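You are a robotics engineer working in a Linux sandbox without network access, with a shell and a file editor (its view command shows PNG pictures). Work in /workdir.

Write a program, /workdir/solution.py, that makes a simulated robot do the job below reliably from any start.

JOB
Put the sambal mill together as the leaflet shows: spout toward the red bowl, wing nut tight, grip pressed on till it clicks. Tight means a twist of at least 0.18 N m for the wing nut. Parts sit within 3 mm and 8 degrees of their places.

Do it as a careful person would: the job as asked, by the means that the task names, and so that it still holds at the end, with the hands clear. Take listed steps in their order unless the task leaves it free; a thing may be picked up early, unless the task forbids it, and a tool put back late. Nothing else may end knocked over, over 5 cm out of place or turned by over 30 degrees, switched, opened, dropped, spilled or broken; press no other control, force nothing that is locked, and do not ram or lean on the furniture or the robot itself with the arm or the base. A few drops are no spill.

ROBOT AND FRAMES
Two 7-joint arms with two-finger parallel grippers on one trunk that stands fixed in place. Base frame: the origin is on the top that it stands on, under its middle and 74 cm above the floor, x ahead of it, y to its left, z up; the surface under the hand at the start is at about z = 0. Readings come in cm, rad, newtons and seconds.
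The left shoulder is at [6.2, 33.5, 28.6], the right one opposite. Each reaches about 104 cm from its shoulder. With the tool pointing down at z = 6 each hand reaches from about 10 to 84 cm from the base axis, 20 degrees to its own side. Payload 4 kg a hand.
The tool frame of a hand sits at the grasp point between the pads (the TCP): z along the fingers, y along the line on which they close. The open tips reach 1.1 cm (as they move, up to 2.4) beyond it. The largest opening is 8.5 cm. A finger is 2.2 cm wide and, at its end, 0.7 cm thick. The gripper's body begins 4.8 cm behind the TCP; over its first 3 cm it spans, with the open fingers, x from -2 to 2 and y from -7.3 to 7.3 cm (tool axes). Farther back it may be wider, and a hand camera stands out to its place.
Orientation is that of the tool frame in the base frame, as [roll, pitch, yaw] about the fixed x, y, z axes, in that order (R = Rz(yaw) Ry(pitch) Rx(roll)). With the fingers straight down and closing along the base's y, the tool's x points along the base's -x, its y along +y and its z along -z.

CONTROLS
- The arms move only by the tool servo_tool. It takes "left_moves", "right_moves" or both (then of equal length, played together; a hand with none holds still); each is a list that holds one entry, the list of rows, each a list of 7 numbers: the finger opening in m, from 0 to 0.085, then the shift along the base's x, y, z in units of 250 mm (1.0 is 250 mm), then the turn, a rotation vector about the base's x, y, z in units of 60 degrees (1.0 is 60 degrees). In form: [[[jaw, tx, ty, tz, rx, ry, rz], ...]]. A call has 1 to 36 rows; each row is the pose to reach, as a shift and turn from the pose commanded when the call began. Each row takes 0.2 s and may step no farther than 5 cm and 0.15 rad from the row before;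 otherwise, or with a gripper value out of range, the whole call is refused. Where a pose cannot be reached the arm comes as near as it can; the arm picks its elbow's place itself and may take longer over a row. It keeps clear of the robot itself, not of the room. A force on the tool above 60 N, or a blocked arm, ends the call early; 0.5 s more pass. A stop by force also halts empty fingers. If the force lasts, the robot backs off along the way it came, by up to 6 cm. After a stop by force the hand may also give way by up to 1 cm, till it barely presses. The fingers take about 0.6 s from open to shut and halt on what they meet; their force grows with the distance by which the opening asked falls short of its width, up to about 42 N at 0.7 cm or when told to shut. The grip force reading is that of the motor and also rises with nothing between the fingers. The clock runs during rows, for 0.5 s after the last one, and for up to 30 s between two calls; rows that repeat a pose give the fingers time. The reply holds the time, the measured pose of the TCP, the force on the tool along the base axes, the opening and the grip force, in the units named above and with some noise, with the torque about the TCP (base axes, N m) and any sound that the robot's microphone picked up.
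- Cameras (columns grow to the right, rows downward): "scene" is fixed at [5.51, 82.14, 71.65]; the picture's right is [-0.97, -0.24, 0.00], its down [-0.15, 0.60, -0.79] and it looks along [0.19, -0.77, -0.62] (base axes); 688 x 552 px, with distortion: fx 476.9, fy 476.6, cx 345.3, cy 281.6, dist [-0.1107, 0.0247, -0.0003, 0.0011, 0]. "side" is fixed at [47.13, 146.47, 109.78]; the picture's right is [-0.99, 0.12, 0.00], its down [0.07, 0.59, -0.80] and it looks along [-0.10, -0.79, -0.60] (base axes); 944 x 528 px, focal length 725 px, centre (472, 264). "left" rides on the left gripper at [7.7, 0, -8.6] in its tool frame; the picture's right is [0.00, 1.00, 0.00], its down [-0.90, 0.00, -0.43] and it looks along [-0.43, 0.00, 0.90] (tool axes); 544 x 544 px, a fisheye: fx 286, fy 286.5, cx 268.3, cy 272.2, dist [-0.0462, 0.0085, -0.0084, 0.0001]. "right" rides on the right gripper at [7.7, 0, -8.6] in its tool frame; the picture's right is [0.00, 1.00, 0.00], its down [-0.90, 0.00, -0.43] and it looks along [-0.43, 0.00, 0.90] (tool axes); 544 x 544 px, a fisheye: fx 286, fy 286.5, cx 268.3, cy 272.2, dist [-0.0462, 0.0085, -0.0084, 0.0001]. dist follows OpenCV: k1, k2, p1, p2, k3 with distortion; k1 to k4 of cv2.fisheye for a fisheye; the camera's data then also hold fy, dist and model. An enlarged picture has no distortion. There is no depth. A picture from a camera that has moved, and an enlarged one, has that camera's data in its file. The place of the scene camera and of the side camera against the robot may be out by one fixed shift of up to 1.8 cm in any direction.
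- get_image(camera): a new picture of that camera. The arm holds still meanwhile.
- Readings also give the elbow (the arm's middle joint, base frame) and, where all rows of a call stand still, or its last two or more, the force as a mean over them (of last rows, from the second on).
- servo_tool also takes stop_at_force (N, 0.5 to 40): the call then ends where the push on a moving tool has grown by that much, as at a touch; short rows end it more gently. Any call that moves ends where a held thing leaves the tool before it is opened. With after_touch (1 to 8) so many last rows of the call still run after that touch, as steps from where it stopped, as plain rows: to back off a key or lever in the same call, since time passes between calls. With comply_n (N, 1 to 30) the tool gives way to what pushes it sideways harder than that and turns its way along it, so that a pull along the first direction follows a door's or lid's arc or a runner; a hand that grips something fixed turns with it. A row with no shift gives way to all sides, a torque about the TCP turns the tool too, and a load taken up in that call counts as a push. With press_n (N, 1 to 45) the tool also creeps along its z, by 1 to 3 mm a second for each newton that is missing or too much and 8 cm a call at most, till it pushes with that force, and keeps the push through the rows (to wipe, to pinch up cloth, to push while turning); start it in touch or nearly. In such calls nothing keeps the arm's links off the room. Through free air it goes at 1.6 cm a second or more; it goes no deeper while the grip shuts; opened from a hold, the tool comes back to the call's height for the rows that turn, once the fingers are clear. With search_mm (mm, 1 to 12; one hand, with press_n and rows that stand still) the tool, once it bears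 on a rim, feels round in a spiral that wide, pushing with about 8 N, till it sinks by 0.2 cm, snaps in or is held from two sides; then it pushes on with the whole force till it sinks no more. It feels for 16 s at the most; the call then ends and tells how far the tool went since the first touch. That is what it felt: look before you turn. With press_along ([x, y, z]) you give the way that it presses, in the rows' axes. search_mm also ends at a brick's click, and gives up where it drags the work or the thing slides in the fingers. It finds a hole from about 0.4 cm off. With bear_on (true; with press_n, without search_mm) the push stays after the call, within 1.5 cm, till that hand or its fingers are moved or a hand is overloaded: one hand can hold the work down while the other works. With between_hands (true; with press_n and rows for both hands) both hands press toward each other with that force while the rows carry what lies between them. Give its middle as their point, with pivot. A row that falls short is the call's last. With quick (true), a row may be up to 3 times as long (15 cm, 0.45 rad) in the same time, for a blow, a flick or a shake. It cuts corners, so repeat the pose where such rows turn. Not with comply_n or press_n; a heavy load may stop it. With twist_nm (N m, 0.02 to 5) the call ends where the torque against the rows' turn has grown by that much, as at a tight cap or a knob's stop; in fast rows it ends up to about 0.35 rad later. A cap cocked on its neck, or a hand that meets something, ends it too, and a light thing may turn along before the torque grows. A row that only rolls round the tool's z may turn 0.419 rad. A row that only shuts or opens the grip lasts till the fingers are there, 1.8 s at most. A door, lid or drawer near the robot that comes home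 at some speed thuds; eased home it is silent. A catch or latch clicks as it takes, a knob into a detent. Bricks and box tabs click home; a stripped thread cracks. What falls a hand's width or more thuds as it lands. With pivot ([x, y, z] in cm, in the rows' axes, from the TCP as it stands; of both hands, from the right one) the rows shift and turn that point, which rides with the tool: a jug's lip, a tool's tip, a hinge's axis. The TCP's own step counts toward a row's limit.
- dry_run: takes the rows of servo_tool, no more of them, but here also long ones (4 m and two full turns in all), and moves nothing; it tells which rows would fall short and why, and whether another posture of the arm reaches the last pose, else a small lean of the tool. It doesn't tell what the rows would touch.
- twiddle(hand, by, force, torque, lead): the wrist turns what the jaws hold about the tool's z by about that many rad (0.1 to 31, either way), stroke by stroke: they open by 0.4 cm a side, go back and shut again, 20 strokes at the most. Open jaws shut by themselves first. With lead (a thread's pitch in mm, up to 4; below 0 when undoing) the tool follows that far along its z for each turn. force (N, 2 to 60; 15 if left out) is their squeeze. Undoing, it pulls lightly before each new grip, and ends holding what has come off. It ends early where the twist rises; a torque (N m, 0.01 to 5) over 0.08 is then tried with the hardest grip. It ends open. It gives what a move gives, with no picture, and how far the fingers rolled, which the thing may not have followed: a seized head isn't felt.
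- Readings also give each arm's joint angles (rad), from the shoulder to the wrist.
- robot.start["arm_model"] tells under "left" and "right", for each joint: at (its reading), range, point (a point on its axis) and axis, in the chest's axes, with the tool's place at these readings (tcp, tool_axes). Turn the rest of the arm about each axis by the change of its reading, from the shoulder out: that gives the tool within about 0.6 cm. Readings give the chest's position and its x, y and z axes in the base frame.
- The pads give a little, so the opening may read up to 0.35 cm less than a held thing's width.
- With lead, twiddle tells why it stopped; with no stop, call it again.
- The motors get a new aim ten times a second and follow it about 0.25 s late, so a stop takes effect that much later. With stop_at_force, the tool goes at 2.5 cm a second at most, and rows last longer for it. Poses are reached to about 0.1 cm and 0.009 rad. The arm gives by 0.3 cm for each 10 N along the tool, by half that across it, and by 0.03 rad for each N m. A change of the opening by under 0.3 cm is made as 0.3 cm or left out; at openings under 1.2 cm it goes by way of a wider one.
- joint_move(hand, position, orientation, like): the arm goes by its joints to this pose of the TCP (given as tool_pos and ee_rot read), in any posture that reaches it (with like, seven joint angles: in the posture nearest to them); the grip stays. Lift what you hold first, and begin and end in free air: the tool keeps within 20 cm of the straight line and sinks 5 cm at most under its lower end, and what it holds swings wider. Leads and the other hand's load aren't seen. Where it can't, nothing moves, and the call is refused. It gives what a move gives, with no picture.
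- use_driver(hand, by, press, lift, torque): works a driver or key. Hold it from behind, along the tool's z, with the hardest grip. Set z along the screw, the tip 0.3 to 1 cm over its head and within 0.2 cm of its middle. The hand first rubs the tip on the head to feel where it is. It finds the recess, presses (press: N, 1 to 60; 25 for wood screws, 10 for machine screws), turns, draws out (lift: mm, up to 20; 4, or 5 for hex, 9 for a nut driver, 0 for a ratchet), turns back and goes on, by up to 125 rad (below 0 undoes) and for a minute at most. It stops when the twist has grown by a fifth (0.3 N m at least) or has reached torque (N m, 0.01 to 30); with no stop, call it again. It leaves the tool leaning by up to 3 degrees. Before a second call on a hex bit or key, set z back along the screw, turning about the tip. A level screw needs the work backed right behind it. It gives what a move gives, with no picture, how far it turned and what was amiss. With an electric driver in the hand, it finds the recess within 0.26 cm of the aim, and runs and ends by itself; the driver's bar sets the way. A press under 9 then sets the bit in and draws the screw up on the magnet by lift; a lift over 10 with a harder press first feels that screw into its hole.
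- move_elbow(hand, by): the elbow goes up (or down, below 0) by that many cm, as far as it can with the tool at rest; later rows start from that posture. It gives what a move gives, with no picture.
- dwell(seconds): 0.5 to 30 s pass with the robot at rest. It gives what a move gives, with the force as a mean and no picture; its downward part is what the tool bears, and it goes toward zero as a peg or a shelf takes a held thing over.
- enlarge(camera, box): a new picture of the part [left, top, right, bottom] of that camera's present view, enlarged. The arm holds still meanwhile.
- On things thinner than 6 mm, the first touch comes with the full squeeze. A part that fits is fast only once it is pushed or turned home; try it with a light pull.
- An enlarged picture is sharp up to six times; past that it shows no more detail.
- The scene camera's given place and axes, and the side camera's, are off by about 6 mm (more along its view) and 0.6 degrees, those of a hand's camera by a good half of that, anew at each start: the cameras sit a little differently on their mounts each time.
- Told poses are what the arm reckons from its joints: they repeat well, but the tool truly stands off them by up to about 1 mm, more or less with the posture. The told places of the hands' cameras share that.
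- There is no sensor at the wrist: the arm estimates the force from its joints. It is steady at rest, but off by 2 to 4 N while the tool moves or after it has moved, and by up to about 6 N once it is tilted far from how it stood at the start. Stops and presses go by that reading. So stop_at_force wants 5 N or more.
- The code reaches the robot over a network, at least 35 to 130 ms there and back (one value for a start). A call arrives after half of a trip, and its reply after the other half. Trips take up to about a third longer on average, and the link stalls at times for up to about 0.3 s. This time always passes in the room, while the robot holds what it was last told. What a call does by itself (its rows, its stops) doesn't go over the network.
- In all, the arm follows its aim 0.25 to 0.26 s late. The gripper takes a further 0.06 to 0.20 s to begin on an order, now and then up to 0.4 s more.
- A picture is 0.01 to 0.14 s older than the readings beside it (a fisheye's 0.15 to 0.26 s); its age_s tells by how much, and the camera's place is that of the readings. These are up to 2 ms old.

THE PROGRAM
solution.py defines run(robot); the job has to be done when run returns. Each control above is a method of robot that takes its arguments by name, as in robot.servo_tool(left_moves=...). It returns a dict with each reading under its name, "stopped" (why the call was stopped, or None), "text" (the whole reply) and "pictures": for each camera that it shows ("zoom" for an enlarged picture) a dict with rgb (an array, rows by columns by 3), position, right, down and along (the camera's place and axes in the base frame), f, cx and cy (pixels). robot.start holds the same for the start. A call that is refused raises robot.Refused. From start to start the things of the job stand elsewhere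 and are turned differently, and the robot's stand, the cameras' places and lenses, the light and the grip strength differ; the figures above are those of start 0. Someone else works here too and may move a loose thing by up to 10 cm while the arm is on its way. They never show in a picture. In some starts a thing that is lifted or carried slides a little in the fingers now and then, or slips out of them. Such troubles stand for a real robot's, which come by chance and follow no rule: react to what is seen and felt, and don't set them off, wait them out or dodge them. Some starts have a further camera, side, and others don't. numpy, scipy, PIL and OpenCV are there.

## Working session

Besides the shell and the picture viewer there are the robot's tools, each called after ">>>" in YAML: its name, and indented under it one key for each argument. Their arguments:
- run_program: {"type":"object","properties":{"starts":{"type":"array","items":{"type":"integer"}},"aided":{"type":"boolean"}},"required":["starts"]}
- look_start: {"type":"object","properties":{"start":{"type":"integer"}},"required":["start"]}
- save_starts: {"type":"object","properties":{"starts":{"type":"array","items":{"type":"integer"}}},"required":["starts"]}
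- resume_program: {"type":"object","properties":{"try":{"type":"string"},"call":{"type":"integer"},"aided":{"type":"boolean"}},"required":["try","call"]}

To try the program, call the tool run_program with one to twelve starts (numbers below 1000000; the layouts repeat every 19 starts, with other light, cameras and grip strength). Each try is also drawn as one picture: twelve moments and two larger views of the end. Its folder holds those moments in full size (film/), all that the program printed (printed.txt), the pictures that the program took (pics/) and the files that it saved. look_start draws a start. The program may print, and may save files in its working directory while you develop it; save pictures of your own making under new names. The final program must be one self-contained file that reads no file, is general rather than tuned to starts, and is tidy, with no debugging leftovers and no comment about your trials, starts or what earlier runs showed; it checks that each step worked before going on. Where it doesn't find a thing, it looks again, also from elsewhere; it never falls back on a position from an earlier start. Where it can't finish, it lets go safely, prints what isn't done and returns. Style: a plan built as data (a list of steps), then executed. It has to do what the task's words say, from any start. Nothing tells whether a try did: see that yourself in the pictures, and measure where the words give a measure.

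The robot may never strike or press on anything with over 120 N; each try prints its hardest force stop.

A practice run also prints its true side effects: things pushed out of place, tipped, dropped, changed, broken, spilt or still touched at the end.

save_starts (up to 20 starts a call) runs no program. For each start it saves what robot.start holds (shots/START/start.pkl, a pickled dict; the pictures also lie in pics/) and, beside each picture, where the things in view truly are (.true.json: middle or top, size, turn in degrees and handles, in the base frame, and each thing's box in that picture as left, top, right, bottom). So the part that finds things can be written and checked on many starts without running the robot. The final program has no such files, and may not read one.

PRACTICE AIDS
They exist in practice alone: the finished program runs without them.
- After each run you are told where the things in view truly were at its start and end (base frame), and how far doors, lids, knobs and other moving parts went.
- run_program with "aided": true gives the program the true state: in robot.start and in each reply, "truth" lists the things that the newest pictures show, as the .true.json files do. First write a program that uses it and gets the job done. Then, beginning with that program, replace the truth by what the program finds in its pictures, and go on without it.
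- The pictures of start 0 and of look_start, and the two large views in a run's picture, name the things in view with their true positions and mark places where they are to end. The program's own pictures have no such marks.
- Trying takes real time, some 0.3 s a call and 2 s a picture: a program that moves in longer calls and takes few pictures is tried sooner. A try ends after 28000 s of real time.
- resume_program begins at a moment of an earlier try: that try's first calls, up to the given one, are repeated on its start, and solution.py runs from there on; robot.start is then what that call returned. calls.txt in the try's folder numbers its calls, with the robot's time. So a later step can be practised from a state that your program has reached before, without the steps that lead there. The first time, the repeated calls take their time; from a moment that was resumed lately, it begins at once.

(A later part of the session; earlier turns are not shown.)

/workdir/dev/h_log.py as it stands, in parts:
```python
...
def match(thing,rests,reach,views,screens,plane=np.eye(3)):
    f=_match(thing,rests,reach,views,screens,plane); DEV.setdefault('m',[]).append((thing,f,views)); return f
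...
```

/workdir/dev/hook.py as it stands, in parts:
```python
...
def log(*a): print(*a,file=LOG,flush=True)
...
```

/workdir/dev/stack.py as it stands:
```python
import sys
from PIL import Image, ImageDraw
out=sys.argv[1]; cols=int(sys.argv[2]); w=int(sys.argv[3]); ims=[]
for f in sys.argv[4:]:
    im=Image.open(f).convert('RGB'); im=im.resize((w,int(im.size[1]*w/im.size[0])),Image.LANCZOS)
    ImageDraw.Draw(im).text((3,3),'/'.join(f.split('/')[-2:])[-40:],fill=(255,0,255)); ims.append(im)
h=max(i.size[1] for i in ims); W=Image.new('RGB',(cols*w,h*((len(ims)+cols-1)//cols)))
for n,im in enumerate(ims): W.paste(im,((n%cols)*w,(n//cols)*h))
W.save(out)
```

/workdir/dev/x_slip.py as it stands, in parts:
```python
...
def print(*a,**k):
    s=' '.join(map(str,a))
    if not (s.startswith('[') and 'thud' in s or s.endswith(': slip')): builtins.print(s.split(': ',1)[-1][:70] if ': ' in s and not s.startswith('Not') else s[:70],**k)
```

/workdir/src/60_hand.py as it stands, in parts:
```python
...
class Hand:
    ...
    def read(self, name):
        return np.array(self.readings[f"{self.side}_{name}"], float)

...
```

>>> run_program:
  starts: [0,2,4,5,6,7,8,9,11,54]
  aided: true

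```text
start 0: the program ran to its end; ended at 4233 s after 1430 calls; force stops 0; side effects: mill bowl was pushed out of place; picture: runs/027_start0/film.png
truly, at the start (base frame, cm): spouted pan middle [28.0, 28.4, 1.2], turned -167.0 degrees; lower burr middle [42.3, 17.4, 1.5], turned 106.0 degrees; brass spacer middle [18.4, -2.9, 1.9], turned -57.0 degrees; upper burr middle [34.2, -18.8, 4.7], turned 162.0 degrees; hopper middle [21.0, -29.3, 2.9], turned -156.0 degrees; crank middle [41.8, -24.9, 1.5], turned 89.0 degrees; nylon washer middle [21.5, -7.6, 2.1], turned -57.0 degrees; wing nut middle [17.8, 45.2, 1.0], turned -128.0 degrees; crank grip middle [16.9, 13.8, 2.9], turned 19.0 degrees; sambal bowl middle [29.0, 14.5, 2.1], turned 180.0 degrees; leaflet middle [59.7, 3.7, 13.3], turned -97.0 degrees
truly, at the end (base frame, cm): spouted pan middle [29.0, 5.0, 6.7], turned -92.0 degrees; lower burr middle [30.1, 17.2, 2.7], turned -42.0 degrees; brass spacer middle [18.4, -2.9, 1.9], turned -57.0 degrees; upper burr middle [34.2, -18.8, 4.7], turned 162.0 degrees; hopper middle [21.0, -29.3, 2.9], turned -156.0 degrees; crank middle [41.8, -24.9, 1.5], turned 89.0 degrees; nylon washer middle [21.5, -7.6, 2.1], turned -57.0 degrees; wing nut middle [17.8, 45.2, 1.0], turned -128.0 degrees; crank grip middle [16.9, 13.8, 2.9], turned 19.0 degrees; sealed chilli tub middle [45.0, -47.0, 4.0], turned -90.0 degrees; sealed shallot tub middle [45.0, 53.0, 4.0], turned -90.0 degrees
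* pan [0, 0, 27] (0, 0.0, [16, 6])
* lower [9, 6, 22] (89, -0.8, [1, 14])
the lower burr is nowhere to be seen
the lower burr is nowhere to be seen
the lower burr is nowhere to be seen
the lower burr is nowhere to be seen
the lower burr is nowhere to be seen
the lower burr is nowhere to be seen
the lower burr is nowhere to be seen
the lower burr is nowhere to be seen
the lower burr is nowhere to be seen
the lower burr is nowhere to be seen
the lower burr is nowhere to be seen
Not done: lower burr on the boss; brass spacer in the lower burr; uppe

start 2: the program ran to its end; ended at 1994 s after 862 calls; force stops 0; side effects: none; picture: runs/027_start2/film.png
truly, at the start (base frame, cm): spouted pan middle [43.2, 16.2, 1.2], turned -91.0 degrees; lower burr middle [34.8, 39.8, 1.5], turned -105.0 degrees; brass spacer middle [25.7, -13.8, 1.9], turned -104.0 degrees; upper burr middle [11.3, -24.7, 4.7], turned 89.0 degrees; hopper middle [43.0, -21.7, 2.9], turned 170.0 degrees; crank middle [11.2, 8.6, 1.5], turned -99.0 degrees; nylon washer middle [24.4, -19.2, 2.1], turned -104.0 degrees; wing nut middle [23.3, 25.7, 1.0], turned -118.0 degrees; crank grip middle [19.6, 40.4, 2.9], turned 141.0 degrees; peg board middle [25.1, -16.5, 1.0], turned -104.0 degrees; sambal bowl middle [29.0, 14.5, 2.1], turned 180.0 degrees
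truly, at the end (base frame, cm): spouted pan middle [29.1, 4.9, 6.7], turned -91.0 degrees; lower burr middle [29.0, 3.0, 7.4], turned 144.0 degrees; brass spacer middle [29.0, 3.0, 8.9], turned -112.0 degrees; upper burr middle [29.0, 3.0, 13.9], turned -92.0 degrees; hopper middle [29.0, 3.0, 13.7], turned -67.0 degrees; crank middle [28.7, -1.9, 18.5], turned -93.0 degrees; nylon washer middle [29.0, 3.1, 19.0], turned 20.0 degrees; wing nut middle [29.0, 3.0, 20.5], turned -116.0 degrees; crank grip middle [28.5, -6.9, 20.9], turned 105.0 degrees; sealed chilli tub middle [45.0, -47.3, 4.0], turned -89.0 degrees; sealed shallot tub middle [45.0, 53.0, 4.0], turned -90.0 degrees
* pan [14, 11, 9] (0, 0.0, [15, 11])
* lower [6, 37, 11] (89, -0.7, [6, 36])
the brass spacer is no longer where it was
the brass spacer is no longer where it was
the brass spacer is no longer where it was
the brass spacer is no longer where it was
the brass spacer is no longer where it was
* spacer [-4, -15, 13] (24, -0.2, [1, -15])
* hopper [2, -5, 22] (68, -3.6, [6, -26])
* crank [-17, 10, 9] (0, 0.0, [-18, 7])
* washer [0, -2, 24] (180, 0.0, [20, -3])
The wing nut bears a twist of 0.27 N m.
* grip [1, -9, 23] (86, -0.8, [4, -27])
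  set 0 -> 0
snap
the crank grip is not on its seat
The mill is assembled.

start 4: the program ran to its end; ended at 3696 s after 1390 calls; force stops 0; side effects: none; picture: runs/027_start4/film.png
truly, at the start (base frame, cm): spouted pan middle [37.7, 39.6, 1.2], turned -176.0 degrees; lower burr middle [12.2, 19.7, 1.5], turned -10.0 degrees; brass spacer middle [21.9, -5.7, 1.9], turned -71.0 degrees; upper burr middle [13.3, 8.7, 4.7], turned -158.0 degrees; hopper middle [51.1, -16.8, 2.9], turned -5.0 degrees; crank middle [21.9, -19.8, 1.5], turned -175.0 degrees; nylon washer middle [23.7, -11.0, 2.1], turned -71.0 degrees; wing nut middle [41.7, 28.5, 1.0], turned -133.0 degrees; crank grip middle [11.3, 60.0, 2.9], turned 24.0 degrees; leaflet middle [60.6, 16.7, 13.3], turned -90.0 degrees; sambal bowl middle [29.0, 24.5, 2.1], turned 180.0 degrees
truly, at the end (base frame, cm): spouted pan middle [29.0, 14.9, 6.7], turned -89.0 degrees; lower burr middle [29.0, 13.0, 7.4], turned 30.0 degrees; brass spacer middle [29.0, 13.0, 8.9], turned -67.0 degrees; upper burr middle [29.0, 13.0, 13.9], turned 32.0 degrees; hopper middle [28.9, 13.1, 13.7], turned -29.0 degrees; crank middle [29.2, 7.9, 18.2], turned -88.0 degrees; nylon washer middle [24.0, -11.0, 2.1], turned -68.0 degrees; wing nut middle [41.7, 28.5, 1.0], turned -133.0 degrees; crank grip middle [11.3, 60.0, 2.9], turned 24.0 degrees; sealed chilli tub middle [45.0, -37.0, 4.0], turned -90.0 degrees; sealed shallot tub middle [45.0, 63.0, 4.0], turned -90.0 degrees
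* lower [-16, 5, 10] (33, -0.6, [-16, -1])
the lower burr is nowhere to be seen
the lower burr is nowhere to be seen
the lower burr is nowhere to be seen
the lower burr is nowhere to be seen
the lower burr is nowhere to be seen
the brass spacer is no longer where it was
the brass spacer is no longer where it was
the upper burr is no longer where it was
* upper [-1, -1, 28] (96, -2.1, [-9, -1])
the upper burr cannot be put there as it is held
  set 35 -> 0
* hopper [13, -19, 16] (180, 0.0, [21, -22])
  set 68 -> 69
  set 20 -> 68
* crank [-1, -30, 10] (0, 0.0, [-4, -31])
* crank [0, -30, 9] (0, 0.0, [-4, -32])
the nylon washer is no longer where it was
the nylon washer is no longer where it was
the nylon washer is no longer where it was
the nylon washer is no longer where it was
the nylon washer is no longer where it was
the nylon washer is no longer where it was
the nylon washer is no longer where it was
the nylon washer is no longer where it was
the nylon washer is no longer where it was
the nylon washer is no longer where it was
the nylon washer is no longer where it was
the nylon washer is no longer where it was
Not done: nylon washer on the crank; wing nut started on the thread; w

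start 5: the program ran to its end; ended at 858 s after 371 calls; force stops 0; side effects: mill runner on the floor; mill bowl was pushed out of place; picture: runs/027_start5/film.png
truly, at the start (base frame, cm): spouted pan middle [25.5, 24.0, 1.2], turned -78.0 degrees; lower burr middle [9.4, 4.7, 1.5], turned -87.0 degrees; brass spacer middle [12.2, -17.1, 1.9], turned -101.0 degrees; upper burr middle [-0.5, -13.9, 4.7], turned -154.0 degrees; hopper middle [30.4, -29.6, 2.9], turned 23.0 degrees; crank middle [30.8, -16.1, 1.5], turned 167.0 degrees; nylon washer middle [11.1, -22.6, 2.1], turned -101.0 degrees; wing nut middle [11.3, 12.5, 1.0], turned -27.0 degrees; crank grip middle [12.7, 25.8, 2.9], turned 4.0 degrees; sambal bowl middle [24.0, 9.5, 2.1], turned 180.0 degrees; leaflet middle [55.1, -14.0, 13.3], turned -94.0 degrees
truly, at the end (base frame, cm): spouted pan middle [24.0, -0.1, 6.7], turned -90.0 degrees; lower burr middle [24.0, -2.0, 7.4], turned -152.0 degrees; brass spacer middle [24.0, -2.0, 8.9], turned 78.0 degrees; upper burr middle [-23.4, -20.9, -72.0], turned 62.0 degrees; hopper middle [30.4, -29.6, 2.9], turned 23.0 degrees; crank middle [30.8, -16.1, 1.5], turned 167.0 degrees; nylon washer middle [11.1, -22.6, 2.1], turned -101.0 degrees; wing nut middle [11.3, 12.5, 1.0], turned -27.0 degrees; crank grip middle [12.6, 28.0, 2.9], turned 19.0 degrees; peg board middle [11.6, -19.8, 1.0], turned -101.0 degrees; sambal bowl middle [9.2, 19.4, 2.1], turned -70.0 degrees; sealed chilli tub middle [40.0, -52.0, 4.0], turned -90.0 degrees
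* lower [4, 6, 24] (0, 0.0, [34, 39])
the brass spacer is no longer where it was
the brass spacer is no longer where it was
* spacer [-7, -6, 25] (90, -0.4, [-11, -9])
  set 0 -> 180
* upper [-24, -12, 9] (103, -76.5, [-47, -19])

start 6: the program ran to its end; ended at 1695 s after 705 calls; force stops 0; side effects: none; picture: runs/027_start6/film.png
truly, at the start (base frame, cm): spouted pan middle [35.0, 40.6, 1.2], turned 150.0 degrees; lower burr middle [5.6, 20.5, 1.5], turned -98.0 degrees; brass spacer middle [16.5, -6.2, 1.9], turned -58.0 degrees; upper burr middle [40.3, 2.4, 4.7], turned -147.0 degrees; hopper middle [42.4, -19.4, 2.9], turned -69.0 degrees; crank middle [21.4, 5.3, 1.5], turned -88.0 degrees; nylon washer middle [19.5, -11.0, 2.1], turned -58.0 degrees; wing nut middle [15.9, 44.4, 1.0], turned -154.0 degrees; crank grip middle [16.0, 12.4, 2.9], turned 17.0 degrees; sambal bowl middle [29.0, 19.5, 2.1], turned 180.0 degrees; peg board middle [18.0, -8.6, 1.0], turned -58.0 degrees; leaflet middle [60.9, 10.3, 13.3], turned -89.0 degrees
truly, at the end (base frame, cm): spouted pan middle [29.0, 10.0, 6.7], turned -90.0 degrees; lower burr middle [29.0, 8.0, 7.4], turned -90.0 degrees; brass spacer middle [29.0, 8.0, 8.9], turned -169.0 degrees; upper burr middle [29.0, 8.0, 13.9], turned -90.0 degrees; hopper middle [29.0, 8.0, 13.7], turned -38.0 degrees; crank middle [29.0, 2.9, 18.2], turned -90.0 degrees; nylon washer middle [19.5, -11.0, 2.1], turned -58.0 degrees; wing nut middle [15.9, 44.4, 1.0], turned -154.0 degrees; crank grip middle [13.1, 15.5, 1.4], turned 37.0 degrees; sealed chilli tub middle [45.0, -42.0, 4.0], turned -90.0 degrees; sealed shallot tub middle [45.0, 58.0, 4.0], turned -90.0 degrees
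the brass spacer is no longer where it was
the brass spacer has slid too far in the fingers
  set 0 -> 0
the brass spacer is not properly in the fingers
* upper [11, -6, 13] (0, 0.0, [12, -6])
* crank [-8, 2, 9] (0, 0.0, [-15, 0])
the nylon washer is no longer where it was
the nylon washer is no longer where it was
the nylon washer is no longer where it was
the nylon washer is no longer where it was
the nylon washer is no longer where it was
the nylon washer is no longer where it was
the nylon washer is no longer where it was
the nylon washer is no longer where it was
the nylon washer is no longer where it was
the nylon washer is no longer where it was
the nylon washer is no longer where it was
the nylon washer is no longer where it was
Not done: nylon washer on the crank; wing nut started on the thread; w

start 7: the program ran to its end; ended at 1786 s after 779 calls; force stops 0; side effects: mill pan was dropped, not set down; mill burr was dropped, not set down; mill hopper was dropped, not set down; picture: runs/027_start7/film.png
truly, at the start (base frame, cm): spouted pan middle [46.3, 52.7, 1.2], turned 61.0 degrees; lower burr middle [10.3, 48.6, 1.5], turned 164.0 degrees; brass spacer middle [24.1, 9.3, 1.9], turned -115.0 degrees; upper burr middle [7.0, 11.6, 4.7], turned 24.0 degrees; hopper middle [36.2, 8.4, 2.9], turned 176.0 degrees; crank middle [12.8, -7.7, 1.5], turned 163.0 degrees; nylon washer middle [21.8, 4.2, 2.1], turned -115.0 degrees; wing nut middle [34.8, 54.6, 1.0], turned 94.0 degrees; crank grip middle [18.3, 56.5, 2.9], turned 68.0 degrees; sambal bowl middle [29.0, 34.5, 2.1], turned 180.0 degrees; leaflet middle [58.5, 16.6, 13.3], turned -78.0 degrees
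truly, at the end (base frame, cm): spouted pan middle [29.1, 24.9, 6.7], turned -91.0 degrees; lower burr middle [29.0, 23.0, 7.4], turned 150.0 degrees; upper burr middle [29.0, 23.0, 13.9], turned 90.0 degrees; hopper middle [29.0, 23.0, 13.7], turned 73.0 degrees; crank middle [29.0, 17.9, 18.2], turned -90.0 degrees; nylon washer middle [21.8, 4.3, 2.1], turned -115.0 degrees; wing nut middle [34.8, 54.6, 1.0], turned 94.0 degrees; crank grip middle [18.3, 56.5, 2.9], turned 68.0 degrees; sealed chilli tub middle [45.0, -27.0, 4.0], turned -90.0 degrees; sambal bowl middle [29.0, 34.5, 2.1], turned 180.0 degrees
* pan [20, 25, 22] (0, 0.0, [21, 24])
* pan [24, 25, 18] (0, 0.0, [23, 25])
* lower [-19, 26, 15] (0, 0.0, [-6, 25])
the brass spacer is no longer where it was
* upper [-22, -12, 9] (103, -2.5, [-21, -22])
  set 31 -> 0
* hopper [1, -8, 23] (180, 0.0, [10, -26])
  set 68 -> 69
the hopper is not on its seat
the nylon washer is no longer where it was
the nylon washer is no longer where it was
the nylon washer is no longer where it was
the nylon washer is no longer where it was
the nylon washer is no longer where it was
the nylon washer is no longer where it was
the nylon washer is no longer where it was
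the nylon washer is no longer where it was
the nylon washer is no longer where it was
the nylon washer is no longer where it was
the nylon washer is no longer where it was
the nylon washer is no longer where it was
Not done: nylon washer on the crank; wing nut started on the thread; w

start 8: the program ran to its end; ended at 3480 s after 1392 calls; force stops 0; side effects: none; picture: runs/027_start8/film.png
truly, at the start (base frame, cm): spouted pan middle [25.6, 29.5, 1.2], turned 40.0 degrees; lower burr middle [17.4, 13.7, 1.5], turned -170.0 degrees; brass spacer middle [15.3, -7.7, 1.9], turned -98.0 degrees; upper burr middle [45.4, -34.8, 4.7], turned -68.0 degrees; hopper middle [44.3, -21.4, 2.9], turned 177.0 degrees; crank middle [20.2, -30.6, 1.5], turned -99.0 degrees; nylon washer middle [14.5, -13.2, 2.1], turned -98.0 degrees; wing nut middle [30.1, 46.1, 1.0], turned -52.0 degrees; crank grip middle [0.0, 14.9, 2.9], turned 110.0 degrees; leaflet middle [51.5, 15.2, 13.3], turned -75.0 degrees; peg board middle [14.9, -10.4, 1.0], turned -98.0 degrees; sambal bowl middle [29.0, 14.5, 2.1], turned 180.0 degrees
truly, at the end (base frame, cm): spouted pan middle [29.1, 4.9, 6.7], turned -91.0 degrees; lower burr middle [29.0, 3.0, 7.4], turned 149.0 degrees; brass spacer middle [29.0, 3.0, 8.9], turned 13.0 degrees; upper burr middle [29.0, 2.9, 13.9], turned -91.0 degrees; hopper middle [29.1, 2.9, 13.7], turned -107.0 degrees; crank middle [28.9, -2.0, 18.5], turned -92.0 degrees; nylon washer middle [29.0, 3.0, 19.0], turned -83.0 degrees; wing nut middle [29.0, 3.0, 20.5], turned 113.0 degrees; crank grip middle [28.7, -7.0, 20.9], turned -43.0 degrees; sealed chilli tub middle [45.0, -47.0, 4.0], turned -90.0 degrees; sealed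 shallot tub middle [45.0, 53.0, 4.0], turned -90.0 degrees
the brass spacer is no longer where it was
the brass spacer is no longer where it was
the brass spacer is no longer where it was
the brass spacer has slid too far in the fingers
  set 0 -> 0
* upper [18, -33, 11] (103, -2.5, [4, -34])
the upper burr has slid too far in the fingers
  set 0 -> 0
* hopper [10, -19, 15] (180, 0.0, [23, -19])
  set 68 -> 69
the nylon washer is no longer where it was
the nylon washer is no longer where it was
the nylon washer is no longer where it was
the nylon washer is no longer where it was
the nylon washer is no longer where it was
the nylon washer is no longer where it was
the nylon washer is no longer where it was
the nylon washer is no longer where it was
the nylon washer is no longer where it was
the nylon washer is no longer where it was
the nylon washer has slid too far in the fingers
  set 0 -> 0
* nut [0, 26, 12] (90, -0.7, [6, 21])
  set 35 -> 0
* nut [3, -4, 24] (90, -0.7, [27, -20])
  set 35 -> 0
The wing nut bears a twist of 0.31 N m.
* grip [-20, 10, 21] (86, -0.8, [-30, 29])
  set 31 -> 86
  set 0 -> 0
* grip [-2, -8, 25] (86, -0.8, [0, -12])
snap
The mill is assembled.

start 9: the program ran to its end; ended at 1279 s after 461 calls; force stops 0; side effects: none; picture: runs/027_start9/film.png
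truly, at the start (base frame, cm): spouted pan middle [35.6, 50.3, 1.2], turned -26.0 degrees; lower burr middle [32.8, 26.1, 1.5], turned 16.0 degrees; brass spacer middle [10.6, 11.4, 1.9], turned -100.0 degrees; upper burr middle [28.5, 35.0, 4.7], turned 172.0 degrees; hopper middle [21.7, 3.6, 2.9], turned -62.0 degrees; crank middle [-3.3, 17.8, 1.5], turned -112.0 degrees; nylon washer middle [9.6, 5.9, 2.1], turned -100.0 degrees; wing nut middle [17.9, 54.1, 1.0], turned 105.0 degrees; crank grip middle [5.5, 68.5, 2.9], turned 19.0 degrees; leaflet middle [48.2, 18.6, 13.3], turned -90.0 degrees
truly, at the end (base frame, cm): spouted pan middle [19.1, 24.9, 6.7], turned -90.0 degrees; lower burr middle [19.0, 23.0, 7.4], turned -87.0 degrees; brass spacer middle [9.1, 5.7, 2.8], turned -161.0 degrees; upper burr middle [28.5, 35.0, 4.7], turned 172.0 degrees; hopper middle [21.7, 3.6, 2.9], turned -62.0 degrees; crank middle [-3.3, 17.8, 1.5], turned -112.0 degrees; nylon washer middle [9.7, 5.9, 2.1], turned -96.0 degrees; wing nut middle [17.9, 54.1, 1.0], turned 105.0 degrees; crank grip middle [5.5, 68.5, 2.9], turned 19.0 degrees; sealed chilli tub middle [35.0, -27.0, 4.0], turned -90.0 degrees
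* lower [14, 3, 9] (89, -1.2, [11, 0])
  set 20 -> 0
the brass spacer is no longer where it was
* spacer [-11, -16, 21] (0, 2.5, [-10, -17])
the brass spacer is no longer where it was
the brass spacer is no longer where it was
the brass spacer is no longer where it was
the brass spacer is no longer where it was
the brass spacer is no longer where it was
the brass spacer is no longer where it was
the brass spacer is no longer where it was
the brass spacer is no longer where it was
the brass spacer is no longer where it was
the brass spacer is no longer where it was
Not done: brass spacer in the lower burr; upper burr on the spacer; ho

start 11: the program ran to its end; ended at 9136 s after 3143 calls; force stops 0; side effects: none; picture: runs/027_start11/film.png
truly, at the start (base frame, cm): spouted pan middle [36.1, 18.2, 1.2], turned -89.0 degrees; lower burr middle [12.3, -4.8, 1.5], turned -85.0 degrees; brass spacer middle [20.5, -14.5, 1.9], turned -81.0 degrees; upper burr middle [9.9, -23.0, 4.7], turned 180.0 degrees; hopper middle [38.2, -36.2, 2.9], turned 37.0 degrees; crank middle [16.8, -43.4, 1.5], turned -166.0 degrees; nylon washer middle [21.4, -20.0, 2.1], turned -81.0 degrees; wing nut middle [9.7, 15.3, 1.0], turned 149.0 degrees; crank grip middle [8.2, 2.9, 2.9], turned -148.0 degrees; leaflet middle [55.1, -3.6, 13.3], turned -90.0 degrees
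truly, at the end (base frame, cm): spouted pan middle [24.0, -0.1, 6.7], turned -90.0 degrees; lower burr middle [24.0, -2.0, 7.4], turned 150.0 degrees; brass spacer middle [24.0, -2.0, 8.9], turned -103.0 degrees; upper burr middle [24.0, -2.0, 13.9], turned 32.0 degrees; hopper middle [23.9, -2.1, 13.7], turned 83.0 degrees; crank middle [24.1, -7.1, 18.2], turned -88.0 degrees; nylon washer middle [24.0, -2.0, 19.1], turned -112.0 degrees; wing nut middle [23.5, 4.6, 6.9], turned -101.0 degrees; crank grip middle [8.2, 2.9, 2.9], turned -148.0 degrees; sealed shallot tub middle [40.0, 48.0, 4.0], turned -90.0 degrees; sealed chilli tub middle [40.0, -52.0, 4.0], turned -90.0 degrees
* pan [12, 18, 9] (0, 0.0, [11, 20])
the lower burr is not properly in the fingers
* spacer [-3, -2, 24] (0, 0.0, [-11, -5])
the left arm has no free way
the left arm has no free way
the upper burr is no longer where it was
* upper [-15, -10, 19] (103, -2.5, [-21, -4])
the upper burr is nowhere to be seen
the upper burr is nowhere to be seen
the upper burr is nowhere to be seen
the upper burr is nowhere to be seen
* upper [-17, -3, 13] (103, -2.5, [-32, -12])
* crank [-2, -40, 9] (0, 0.0, [-5, -41])
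the nylon washer has slid too far in the fingers
  set 0 -> 0
the wing nut is not properly in the fingers
* nut [-2, 8, 24] (0, 5.9, [0, 7])
the wing nut is nowhere to be seen
the wing nut is nowhere to be seen
the wing nut is nowhere to be seen
the wing nut is nowhere to be seen
the wing nut is nowhere to be seen
the wing nut is nowhere to be seen
the wing nut is nowhere to be seen
the wing nut is nowhere to be seen
the wing nut is nowhere to be seen
the wing nut is nowhere to be seen
Not done: wing nut started on the thread; wing nut tight; grip on the

start 54: the program ran to its end; ended at 3706 s after 1240 calls; force stops 0; side effects: none; picture: runs/027_start54/film.png
truly, at the start (base frame, cm): spouted pan middle [34.2, 19.7, 1.2], turned 179.0 degrees; lower burr middle [3.7, -12.2, 1.5], turned -110.0 degrees; brass spacer middle [16.3, -18.5, 1.9], turned -87.0 degrees; upper burr middle [27.3, -28.1, 4.7], turned -89.0 degrees; hopper middle [23.5, -41.7, 2.9], turned 44.0 degrees; crank middle [5.8, -44.3, 1.5], turned -26.0 degrees; nylon washer middle [16.6, -24.1, 2.1], turned -87.0 degrees; wing nut middle [12.5, 20.5, 1.0], turned -180.0 degrees; crank grip middle [10.4, 15.1, 2.9], turned -81.0 degrees; sealed chilli tub middle [35.0, -57.0, 4.0], turned -90.0 degrees; leaflet middle [47.1, -15.6, 13.3], turned -103.0 degrees
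truly, at the end (base frame, cm): spouted pan middle [19.1, -5.1, 6.7], turned -90.0 degrees; lower burr middle [19.0, -7.0, 7.4], turned -90.0 degrees; brass spacer middle [15.5, -5.6, 7.0], turned 16.0 degrees; upper burr middle [27.3, -28.1, 4.7], turned -89.0 degrees; hopper middle [23.5, -41.7, 2.9], turned 44.0 degrees; crank middle [5.8, -44.3, 1.5], turned -26.0 degrees; nylon washer middle [16.3, -24.2, 2.1], turned -94.0 degrees; wing nut middle [12.5, 20.5, 1.0], turned -180.0 degrees; crank grip middle [10.4, 15.1, 2.9], turned -81.0 degrees; sealed shallot tub middle [35.0, 43.0, 4.0], turned -90.0 degrees; sealed chilli tub middle [35.0, -57.0, 4.0], turned -90.0 degrees
* pan [11, 25, 11] (0, 0.0, [14, 26])
the right arm was stopped: stopped (right hand): the held thing left t
* lower [-15, -5, 9] (180, 0.0, [-16, -8])
  set 180 -> 180
  set 90 -> 89
* spacer [-2, -1, 24] (90, 5.5, [-4, 1])
the brass spacer is nowhere to be seen
the brass spacer is nowhere to be seen
the brass spacer is nowhere to be seen
the brass spacer is nowhere to be seen
the brass spacer is nowhere to be seen
the brass spacer is nowhere to be seen
the brass spacer is nowhere to be seen
the brass spacer is nowhere to be seen
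the brass spacer is nowhere to be seen
the brass spacer is nowhere to be seen
the brass spacer is nowhere to be seen
Not done: brass spacer in the lower burr; upper burr on the spacer; ho
```

```bash
cd /workdir; python - <<'E'
import glob,re
for d in sorted(glob.glob('runs/0*')):
    try: L=open(d+'/log.txt').read().split('\n')
    except: continue
    if d[5:8] in('023','024','025'): continue
    step=''
    for i,l in enumerate(L):
        if l.startswith('=='): step=l[3:16]
        if 'left the tool' in l and l.startswith('[') and not any('FELL' in x for x in L[i:i+4]):
            m=re.match(r'\[(\d+) (\d+)s\] (\w) (\w+).*?\[ *([-\d. ]+)\] z=([-\d.]+)',l)
            if not m: continue
            nxt=next((x for x in L[i:i+60] if 'IDENT' in x and ('err' in x or 'tilt' in x)),'')
            print(d[5:],step,m[4],[round(float(v)) for v in m[5].split()[:2]],'z',m[6],'|',nxt.split('|')[-1][:70])
E
grep -h "RSS" runs/027_*/log.txt | tr '\n' ' '; grep "^==" runs/027_start2/log.txt | sed 's/.*rss//' | tr '\n' ' '
```

```text
017_start3 lower burr on servo [29, 10] z 7.65 | 
018_start3 lower burr on joint [29, 9] z 10.07 | 
019_start22 wing nut star servo [19, -2] z 21.83 | 
019_start22 wing nut star servo [19, -2] z 21.82 | 
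019_start24 crank on the  joint [31, -14] z 14.45 | 
019_start24 wing nut star servo [24, -2] z 22.02 | 
019_start26 wing nut star servo [29, 23] z 21.68 | 
019_start26 wing nut star servo [29, 23] z 21.63 | 
019_start26 wing nut star servo [29, 23] z 22.12 | 
019_start26 wing nut star servo [29, 23] z 22.29 | 
019_start26 wing nut star servo [29, 23] z 21.54 | 
019_start31 wing nut star joint [28, -1] z 16.24 | 
020_start24 crank on the  servo [33, -16] z 9.03 | 
020_start24 wing nut star servo [11, 12] z 7.68 | 
020_start28 lower burr on joint [41, 43] z 22.41 | 
020_start28 lower burr on servo [19, 20] z 20.43 | 
022_start51 grip on the c joint [23, 1] z 20.27 |  crank grip [12.9  -1.43  1.18] tilt 86 ([10.8, 0.5, 1.4], 86) 1s
026_start1 wing nut star joint [11, 55] z 14.55 | 
026_start28 pan on the bo servo [42, 48] z 7.63 |  spouted pan err 0.23,1 12s
026_start28 hopper on the servo [22, -1] z 8.88 |  hopper [21.12  1.91  2.47] tilt 69 ([19.7, -0.5, 3.6], 68) 6s
026_start28 wing nut star joint [27, 56] z 5.21 |  wing nut [29.55 53.79  0.72] tilt 90 ([30.1, 53.2, 0.9], 90) 4s
026_start28 wing nut star joint [29, 26] z 21.94 |  wing nut [36.75 28.39  0.69] tilt 86 ([37.1, 27.3, 0.9], 87) 13s
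026_start53 nylon washer  joint [14, -15] z 14.79 |  peg board err 0.13,0 nylon washer err 0.81,0 BAD 5s
026_start54 brass spacer  servo [17, -19] z 9.25 |  nylon washer err 0.20,0 peg board err 0.21,0 5s
026_start54 brass spacer  servo [4, -16] z 8.51 |  nylon washer err 0.18,0 peg board err 0.21,0 5s
026_start54 brass spacer  servo [2, -16] z 2.42 |  nylon washer err 0.40,0 peg board err 0.47,0 5s
026_start59 hopper on the joint [31, -13] z 17.45 |  hopper err 0.16,0 25s
026_start59 crank on the  servo [11, 10] z 9.15 |  crank err 0.20,0 26s
RSS MB 968 RSS MB 966 RSS MB 968 RSS MB 952 RSS MB 890 RSS MB 967 RSS MB 777 RSS MB 922 RSS MB 934 RSS MB 978  105 cpu 0  717 cpu 51  717 cpu 54  717 cpu 85  717 cpu 87  717 cpu 104  717 cpu 106  756 cpu 112  756 cpu 121  767 cpu 135  767 cpu 143  767 cpu 154  767 cpu 171  767 cpu 183  767 cpu 184  767 cpu 210  767 cpu 212  767 cpu 269  767 cpu 269  968 cpu 284  968 cpu 293  968 cpu 296  968 cpu 302  968 cpu 322  968 cpu 323 
```

```bash
cd /workdir; awk '/FELL lower/{f=1} /== brass/{f=0} f' runs/027_start4/log.txt | grep -E "IDENT|TROUBLE|FELL|SET" | cut -c1-170 | head -50; echo; awk '/FELL upper/{f=1} /== hopper/{f=0} f' runs/027_start11/log.txt | grep -E "IDENT|TROUBLE|FELL|SET" | cut -c1-170 | head -50
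```

```text
** FELL lower burr [-16, 5, 10] (33, -0.6, [-16, -1])
  TROUBLE slip
 IDENT lower burr [15. 13.] 108 | lower28 lower35 lower28 upper25 hopp
 IDENT lower burr [36. 48.] 51 | lower5 lower12 lower7 upper6 hoppe6 |
 IDENT lower burr [14. 13.] 96 | lower48 lower33 lower52 upper21 hoppe
 IDENT lower burr [70. 46.] 43 | lower16 lower31 lower15 upper10 hoppe
 IDENT lower burr [-6. -6.] 40 | lower9 lower32 lower13 upper8 hoppe11
  TROUBLE the lower burr is nowhere to be seen
 IDENT lower burr [15. 13.] 108 | lower30 lower31 lower23 upper23 hopp
 IDENT lower burr [36. 47.] 39 | lower4 lower11 lower5 upper4 hoppe5 |
 IDENT lower burr [14. 13.] 85 | lower51 lower34 lower39 upper18 hoppe
  TROUBLE the lower burr is nowhere to be seen
 IDENT lower burr [15. 13.] 112 | lower31 lower31 lower27 upper24 hopp
 IDENT lower burr [36. 47.] 42 | lower3 lower12 lower4 upper3 hoppe3 |
 IDENT lower burr [14. 13.] 83 | lower59 lower43 lower41 upper34 hoppe
 IDENT lower burr [-6. -4.] 44 | lower37 lower37 lower15 upper13 hoppe
  TROUBLE the lower burr is nowhere to be seen
 IDENT lower burr [15. 13.] 107 | lower32 lower27 lower25 upper26 hopp
 IDENT lower burr [36. 47.] 40 | lower5 lower14 lower5 upper3 hoppe3 |
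 IDENT lower burr [7. 0.] 41 | lower38 lower47 lower49 upper30 hoppe34
 IDENT lower burr [14. 13.] 81 | lower49 lower32 lower40 upper20 hoppe
  TROUBLE the lower burr is nowhere to be seen
 IDENT lower burr [15. 13.] 108 | lower57 lower43 lower49 upper31 hopp
 IDENT lower burr [36. 47.] 39 | lower4 lower16 lower5 upper4 hoppe3 |
 IDENT lower burr [14. 13.] 79 | lower48 lower29 lower38 upper21 hoppe
  TROUBLE the lower burr is nowhere to be seen
 IDENT lower burr [15. 13.] 107 | lower56 lower43 lower48 upper32 hopp
 IDENT lower burr [14. 13.] 83 | lower52 lower41 lower40 upper32 hoppe

** FELL upper burr [-15, -10, 19] (103, -2.5, [-21, -4])
  TROUBLE slip
 IDENT upper burr [ 2. -6.] 123 | upper31 upper52 hoppe51 | 5s
 IDENT upper burr [-11.  26.] 154 | upper20 upper39 hoppe28 | 3s
 IDENT upper burr [-11. -17.] 51 | upper13 upper33 hoppe11 | 3s
 IDENT upper burr [-9. 13.] 41 | upper15 upper20 hoppe12 | 4s
 IDENT upper burr [-1. 36.] 92 | upper55 upper56 hoppe35 | 2s
 IDENT upper burr [ 0. 33.] 39 | upper33 upper78 hoppe29 | 2s
  TROUBLE the upper burr is nowhere to be seen
 IDENT upper burr [ 2. -6.] 120 | upper26 upper48 hoppe47 | 6s
 IDENT upper burr [-10. -16.] 92 | upper15 upper37 hoppe11 | 4s
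 IDENT upper burr [-11.  26.] 145 | upper22 upper36 hoppe13 | 3s
 IDENT upper burr [-11. -17.] 52 | upper12 upper26 hoppe11 | 4s
 IDENT upper burr [-7. 11.] 42 | upper13 upper25 hoppe34 | 4s
 IDENT upper burr [-1. 36.] 79 | upper38 upper36 hoppe49 | 2s
 IDENT upper burr [-11.  23.] 57 | upper10 upper19 hoppe9 | 2s
 IDENT upper burr [28. 57.] 38 | upper15 upper32 hoppe6 | 2s
  TROUBLE the upper burr is nowhere to be seen
 IDENT upper burr [ 2. -6.] 123 | upper37 upper50 hoppe52 | 5s
 IDENT upper burr [-11. -16.] 66 | upper13 upper31 hoppe19 | 2s
 IDENT upper burr [-11.  26.] 152 | upper23 upper35 hoppe15 | 2s
 IDENT upper burr [-2. 41.] 78 | upper31 upper32 hoppe16 | 2s
 IDENT upper burr [24. 52.] 84 | upper12 upper44 hoppe7 upper27 | 6s
 IDENT upper burr [ 1. 39.] 106 | upper46 upper22 hoppe54 | 2s
 IDENT upper burr [-11.  52.] 94 | upper8 upper38 hoppe19 | 2s
 IDENT upper burr [ 5. 47.] 53 | upper8 upper19 hoppe1 | 2s
 IDENT upper burr [-11.  22.] 72 | upper9 upper20 hoppe5 | 3s
 IDENT upper burr [ 0. 37.] 161 | upper37 upper39 hoppe56 | 2s
  TROUBLE the upper burr is nowhere to be seen
 IDENT upper burr [ 2. -6.] 124 | upper36 upper48 hoppe51 | 4s
 IDENT upper burr [-11.  26.] 144 | upper26 upper32 hoppe15 | 2s
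 IDENT upper burr [-11. -18.] 42 | upper11 upper25 hoppe11 | 2s
 IDENT upper burr [-1. 38.] 92 | upper37 upper31 hoppe44 | 2s
 IDENT upper burr [23. 51.] 104 | upper22 upper48 hoppe38 upper21 hopp
 IDENT upper burr [-0. 35.] 42 | upper30 upper49 hoppe42 | 2s
 IDENT upper burr [-12.  50.] 59 | upper11 upper36 hoppe12 | 2s
 IDENT upper burr [-11.  52.] 82 | upper12 upper34 hoppe18 | 2s
  TROUBLE the upper burr is nowhere to be seen
 IDENT upper burr [ 2. -6.] 119 | upper37 upper71 hoppe50 upper70 | up
** FELL upper burr [-17, -3, 13] (103, -2.5, [-32, -12])
  TROUBLE slip
 IDENT upper burr [ -9. -13.] 228 | upper28 upper84 hoppe19 upper69 | 
```

```bash
cd /workdir; a=$(awk '/FELL upper/{f=1} f&&/^\[/{n=$1} f&&/IDENT upper burr \[ 2. -6/{print n; exit}' runs/027_start11/log.txt); echo $a; ls runs/027_start11 | grep ident_ | awk -F'[v_]' '$2>300' | head -4;  ls runs/027_start4 | grep ident_ | awk -F'[v_]' '$2>140' | head -8; grep -m1 -A40 "FELL upper" runs/027_start11/log.txt | grep -v dwell | head -12 | cut -c1-120
```

```text
[362
ov1039_ident_board.jpg
ov1044_ident_washer.jpg
ov1108_ident_nut.jpg
ov1148_ident_nut.jpg
ov1010_ident_hopper.jpg
ov1072_ident_crank.jpg
ov1101_ident_crank.jpg
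ov1196_ident_washer.jpg
ov1214_ident_washer.jpg
ov1228_ident_washer.jpg
ov1247_ident_board.jpg
ov1266_ident_washer.jpg
** FELL upper burr [-15, -10, 19] (103, -2.5, [-21, -4])
  TROUBLE slip
[355 804s] l servo  [  7.36 -11.8   28.3 ]  F [ 1.1  1.6 -0.1] Mz 0.14
== upper burr on the spacer rss 732 cpu 154
[356 808s] l joint  [41.13 30.75 44.87]  F [ 0.6  0.4 -1.4] Mz -0.02 w
[357 810s] l joint  [34.98 46.56 42.58]  F [ 1.6 -0.1  0.9] Mz 0.04 w 
[358 817s] r joint  [ 15.01 -22.12  36.71]  F [ 1.2 -0.5  0. ] Mz 0.0 
[361 820s] l joint  [35.   46.51 42.59]  F [ 1.8 -0.1  0.9] Mz 0.0 w 3
[362 823s] r joint  [  9.22 -17.42  37.32]  F [ 0.  -0.6 -0.1] Mz -0.0
 IDENT upper burr [ 2. -6.] 123 | upper31 upper52 hoppe51 | 5s
[365 831s] l joint  [35.   46.51 42.59]  F [ 1.8 -0.1  0.9] Mz 0.02 w 
[366 833s] r joint  [ 15.79 -23.03  36.66]  F [ 0.3 -0.4  0.5] Mz 0.03
```

```bash
cd /workdir; ls runs/027_start11 | grep -E "^ov3[6-9]._ident" | head -3; ls runs/027_start4 | grep -E "^ov(1[5-9].|2..)_ident" | head -12 | tr '\n' ' '; grep -n -B3 -m3 "IDENT lower burr \[1[45]. 13" runs/027_start4/log.txt | grep -o "^[0-9]*-\[[0-9]*" | tr '\n' ' '
```

```text
ov364_ident_burr.jpg
ov376_ident_burr.jpg
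ov381_ident_burr.jpg
ov167_ident_burr.jpg ov185_ident_burr.jpg ov197_ident_burr.jpg ov244_ident_burr.jpg ov258_ident_burr.jpg ov274_ident_burr.jpg 108-[132 109-[133 110-[134 127-[163 128-[164 129-[165 173-[240 174-[241 175-[242 
```

```bash
cd /workdir; python dev/stack.py /tmp/a.png 1 1200 runs/027_start11/ov364_ident_burr.jpg runs/027_start4/ov167_ident_burr.jpg; python -c "
from PIL import Image; im=Image.open('/tmp/a.png'); print(im.size)"
```

```text
(1200, 2400)
```

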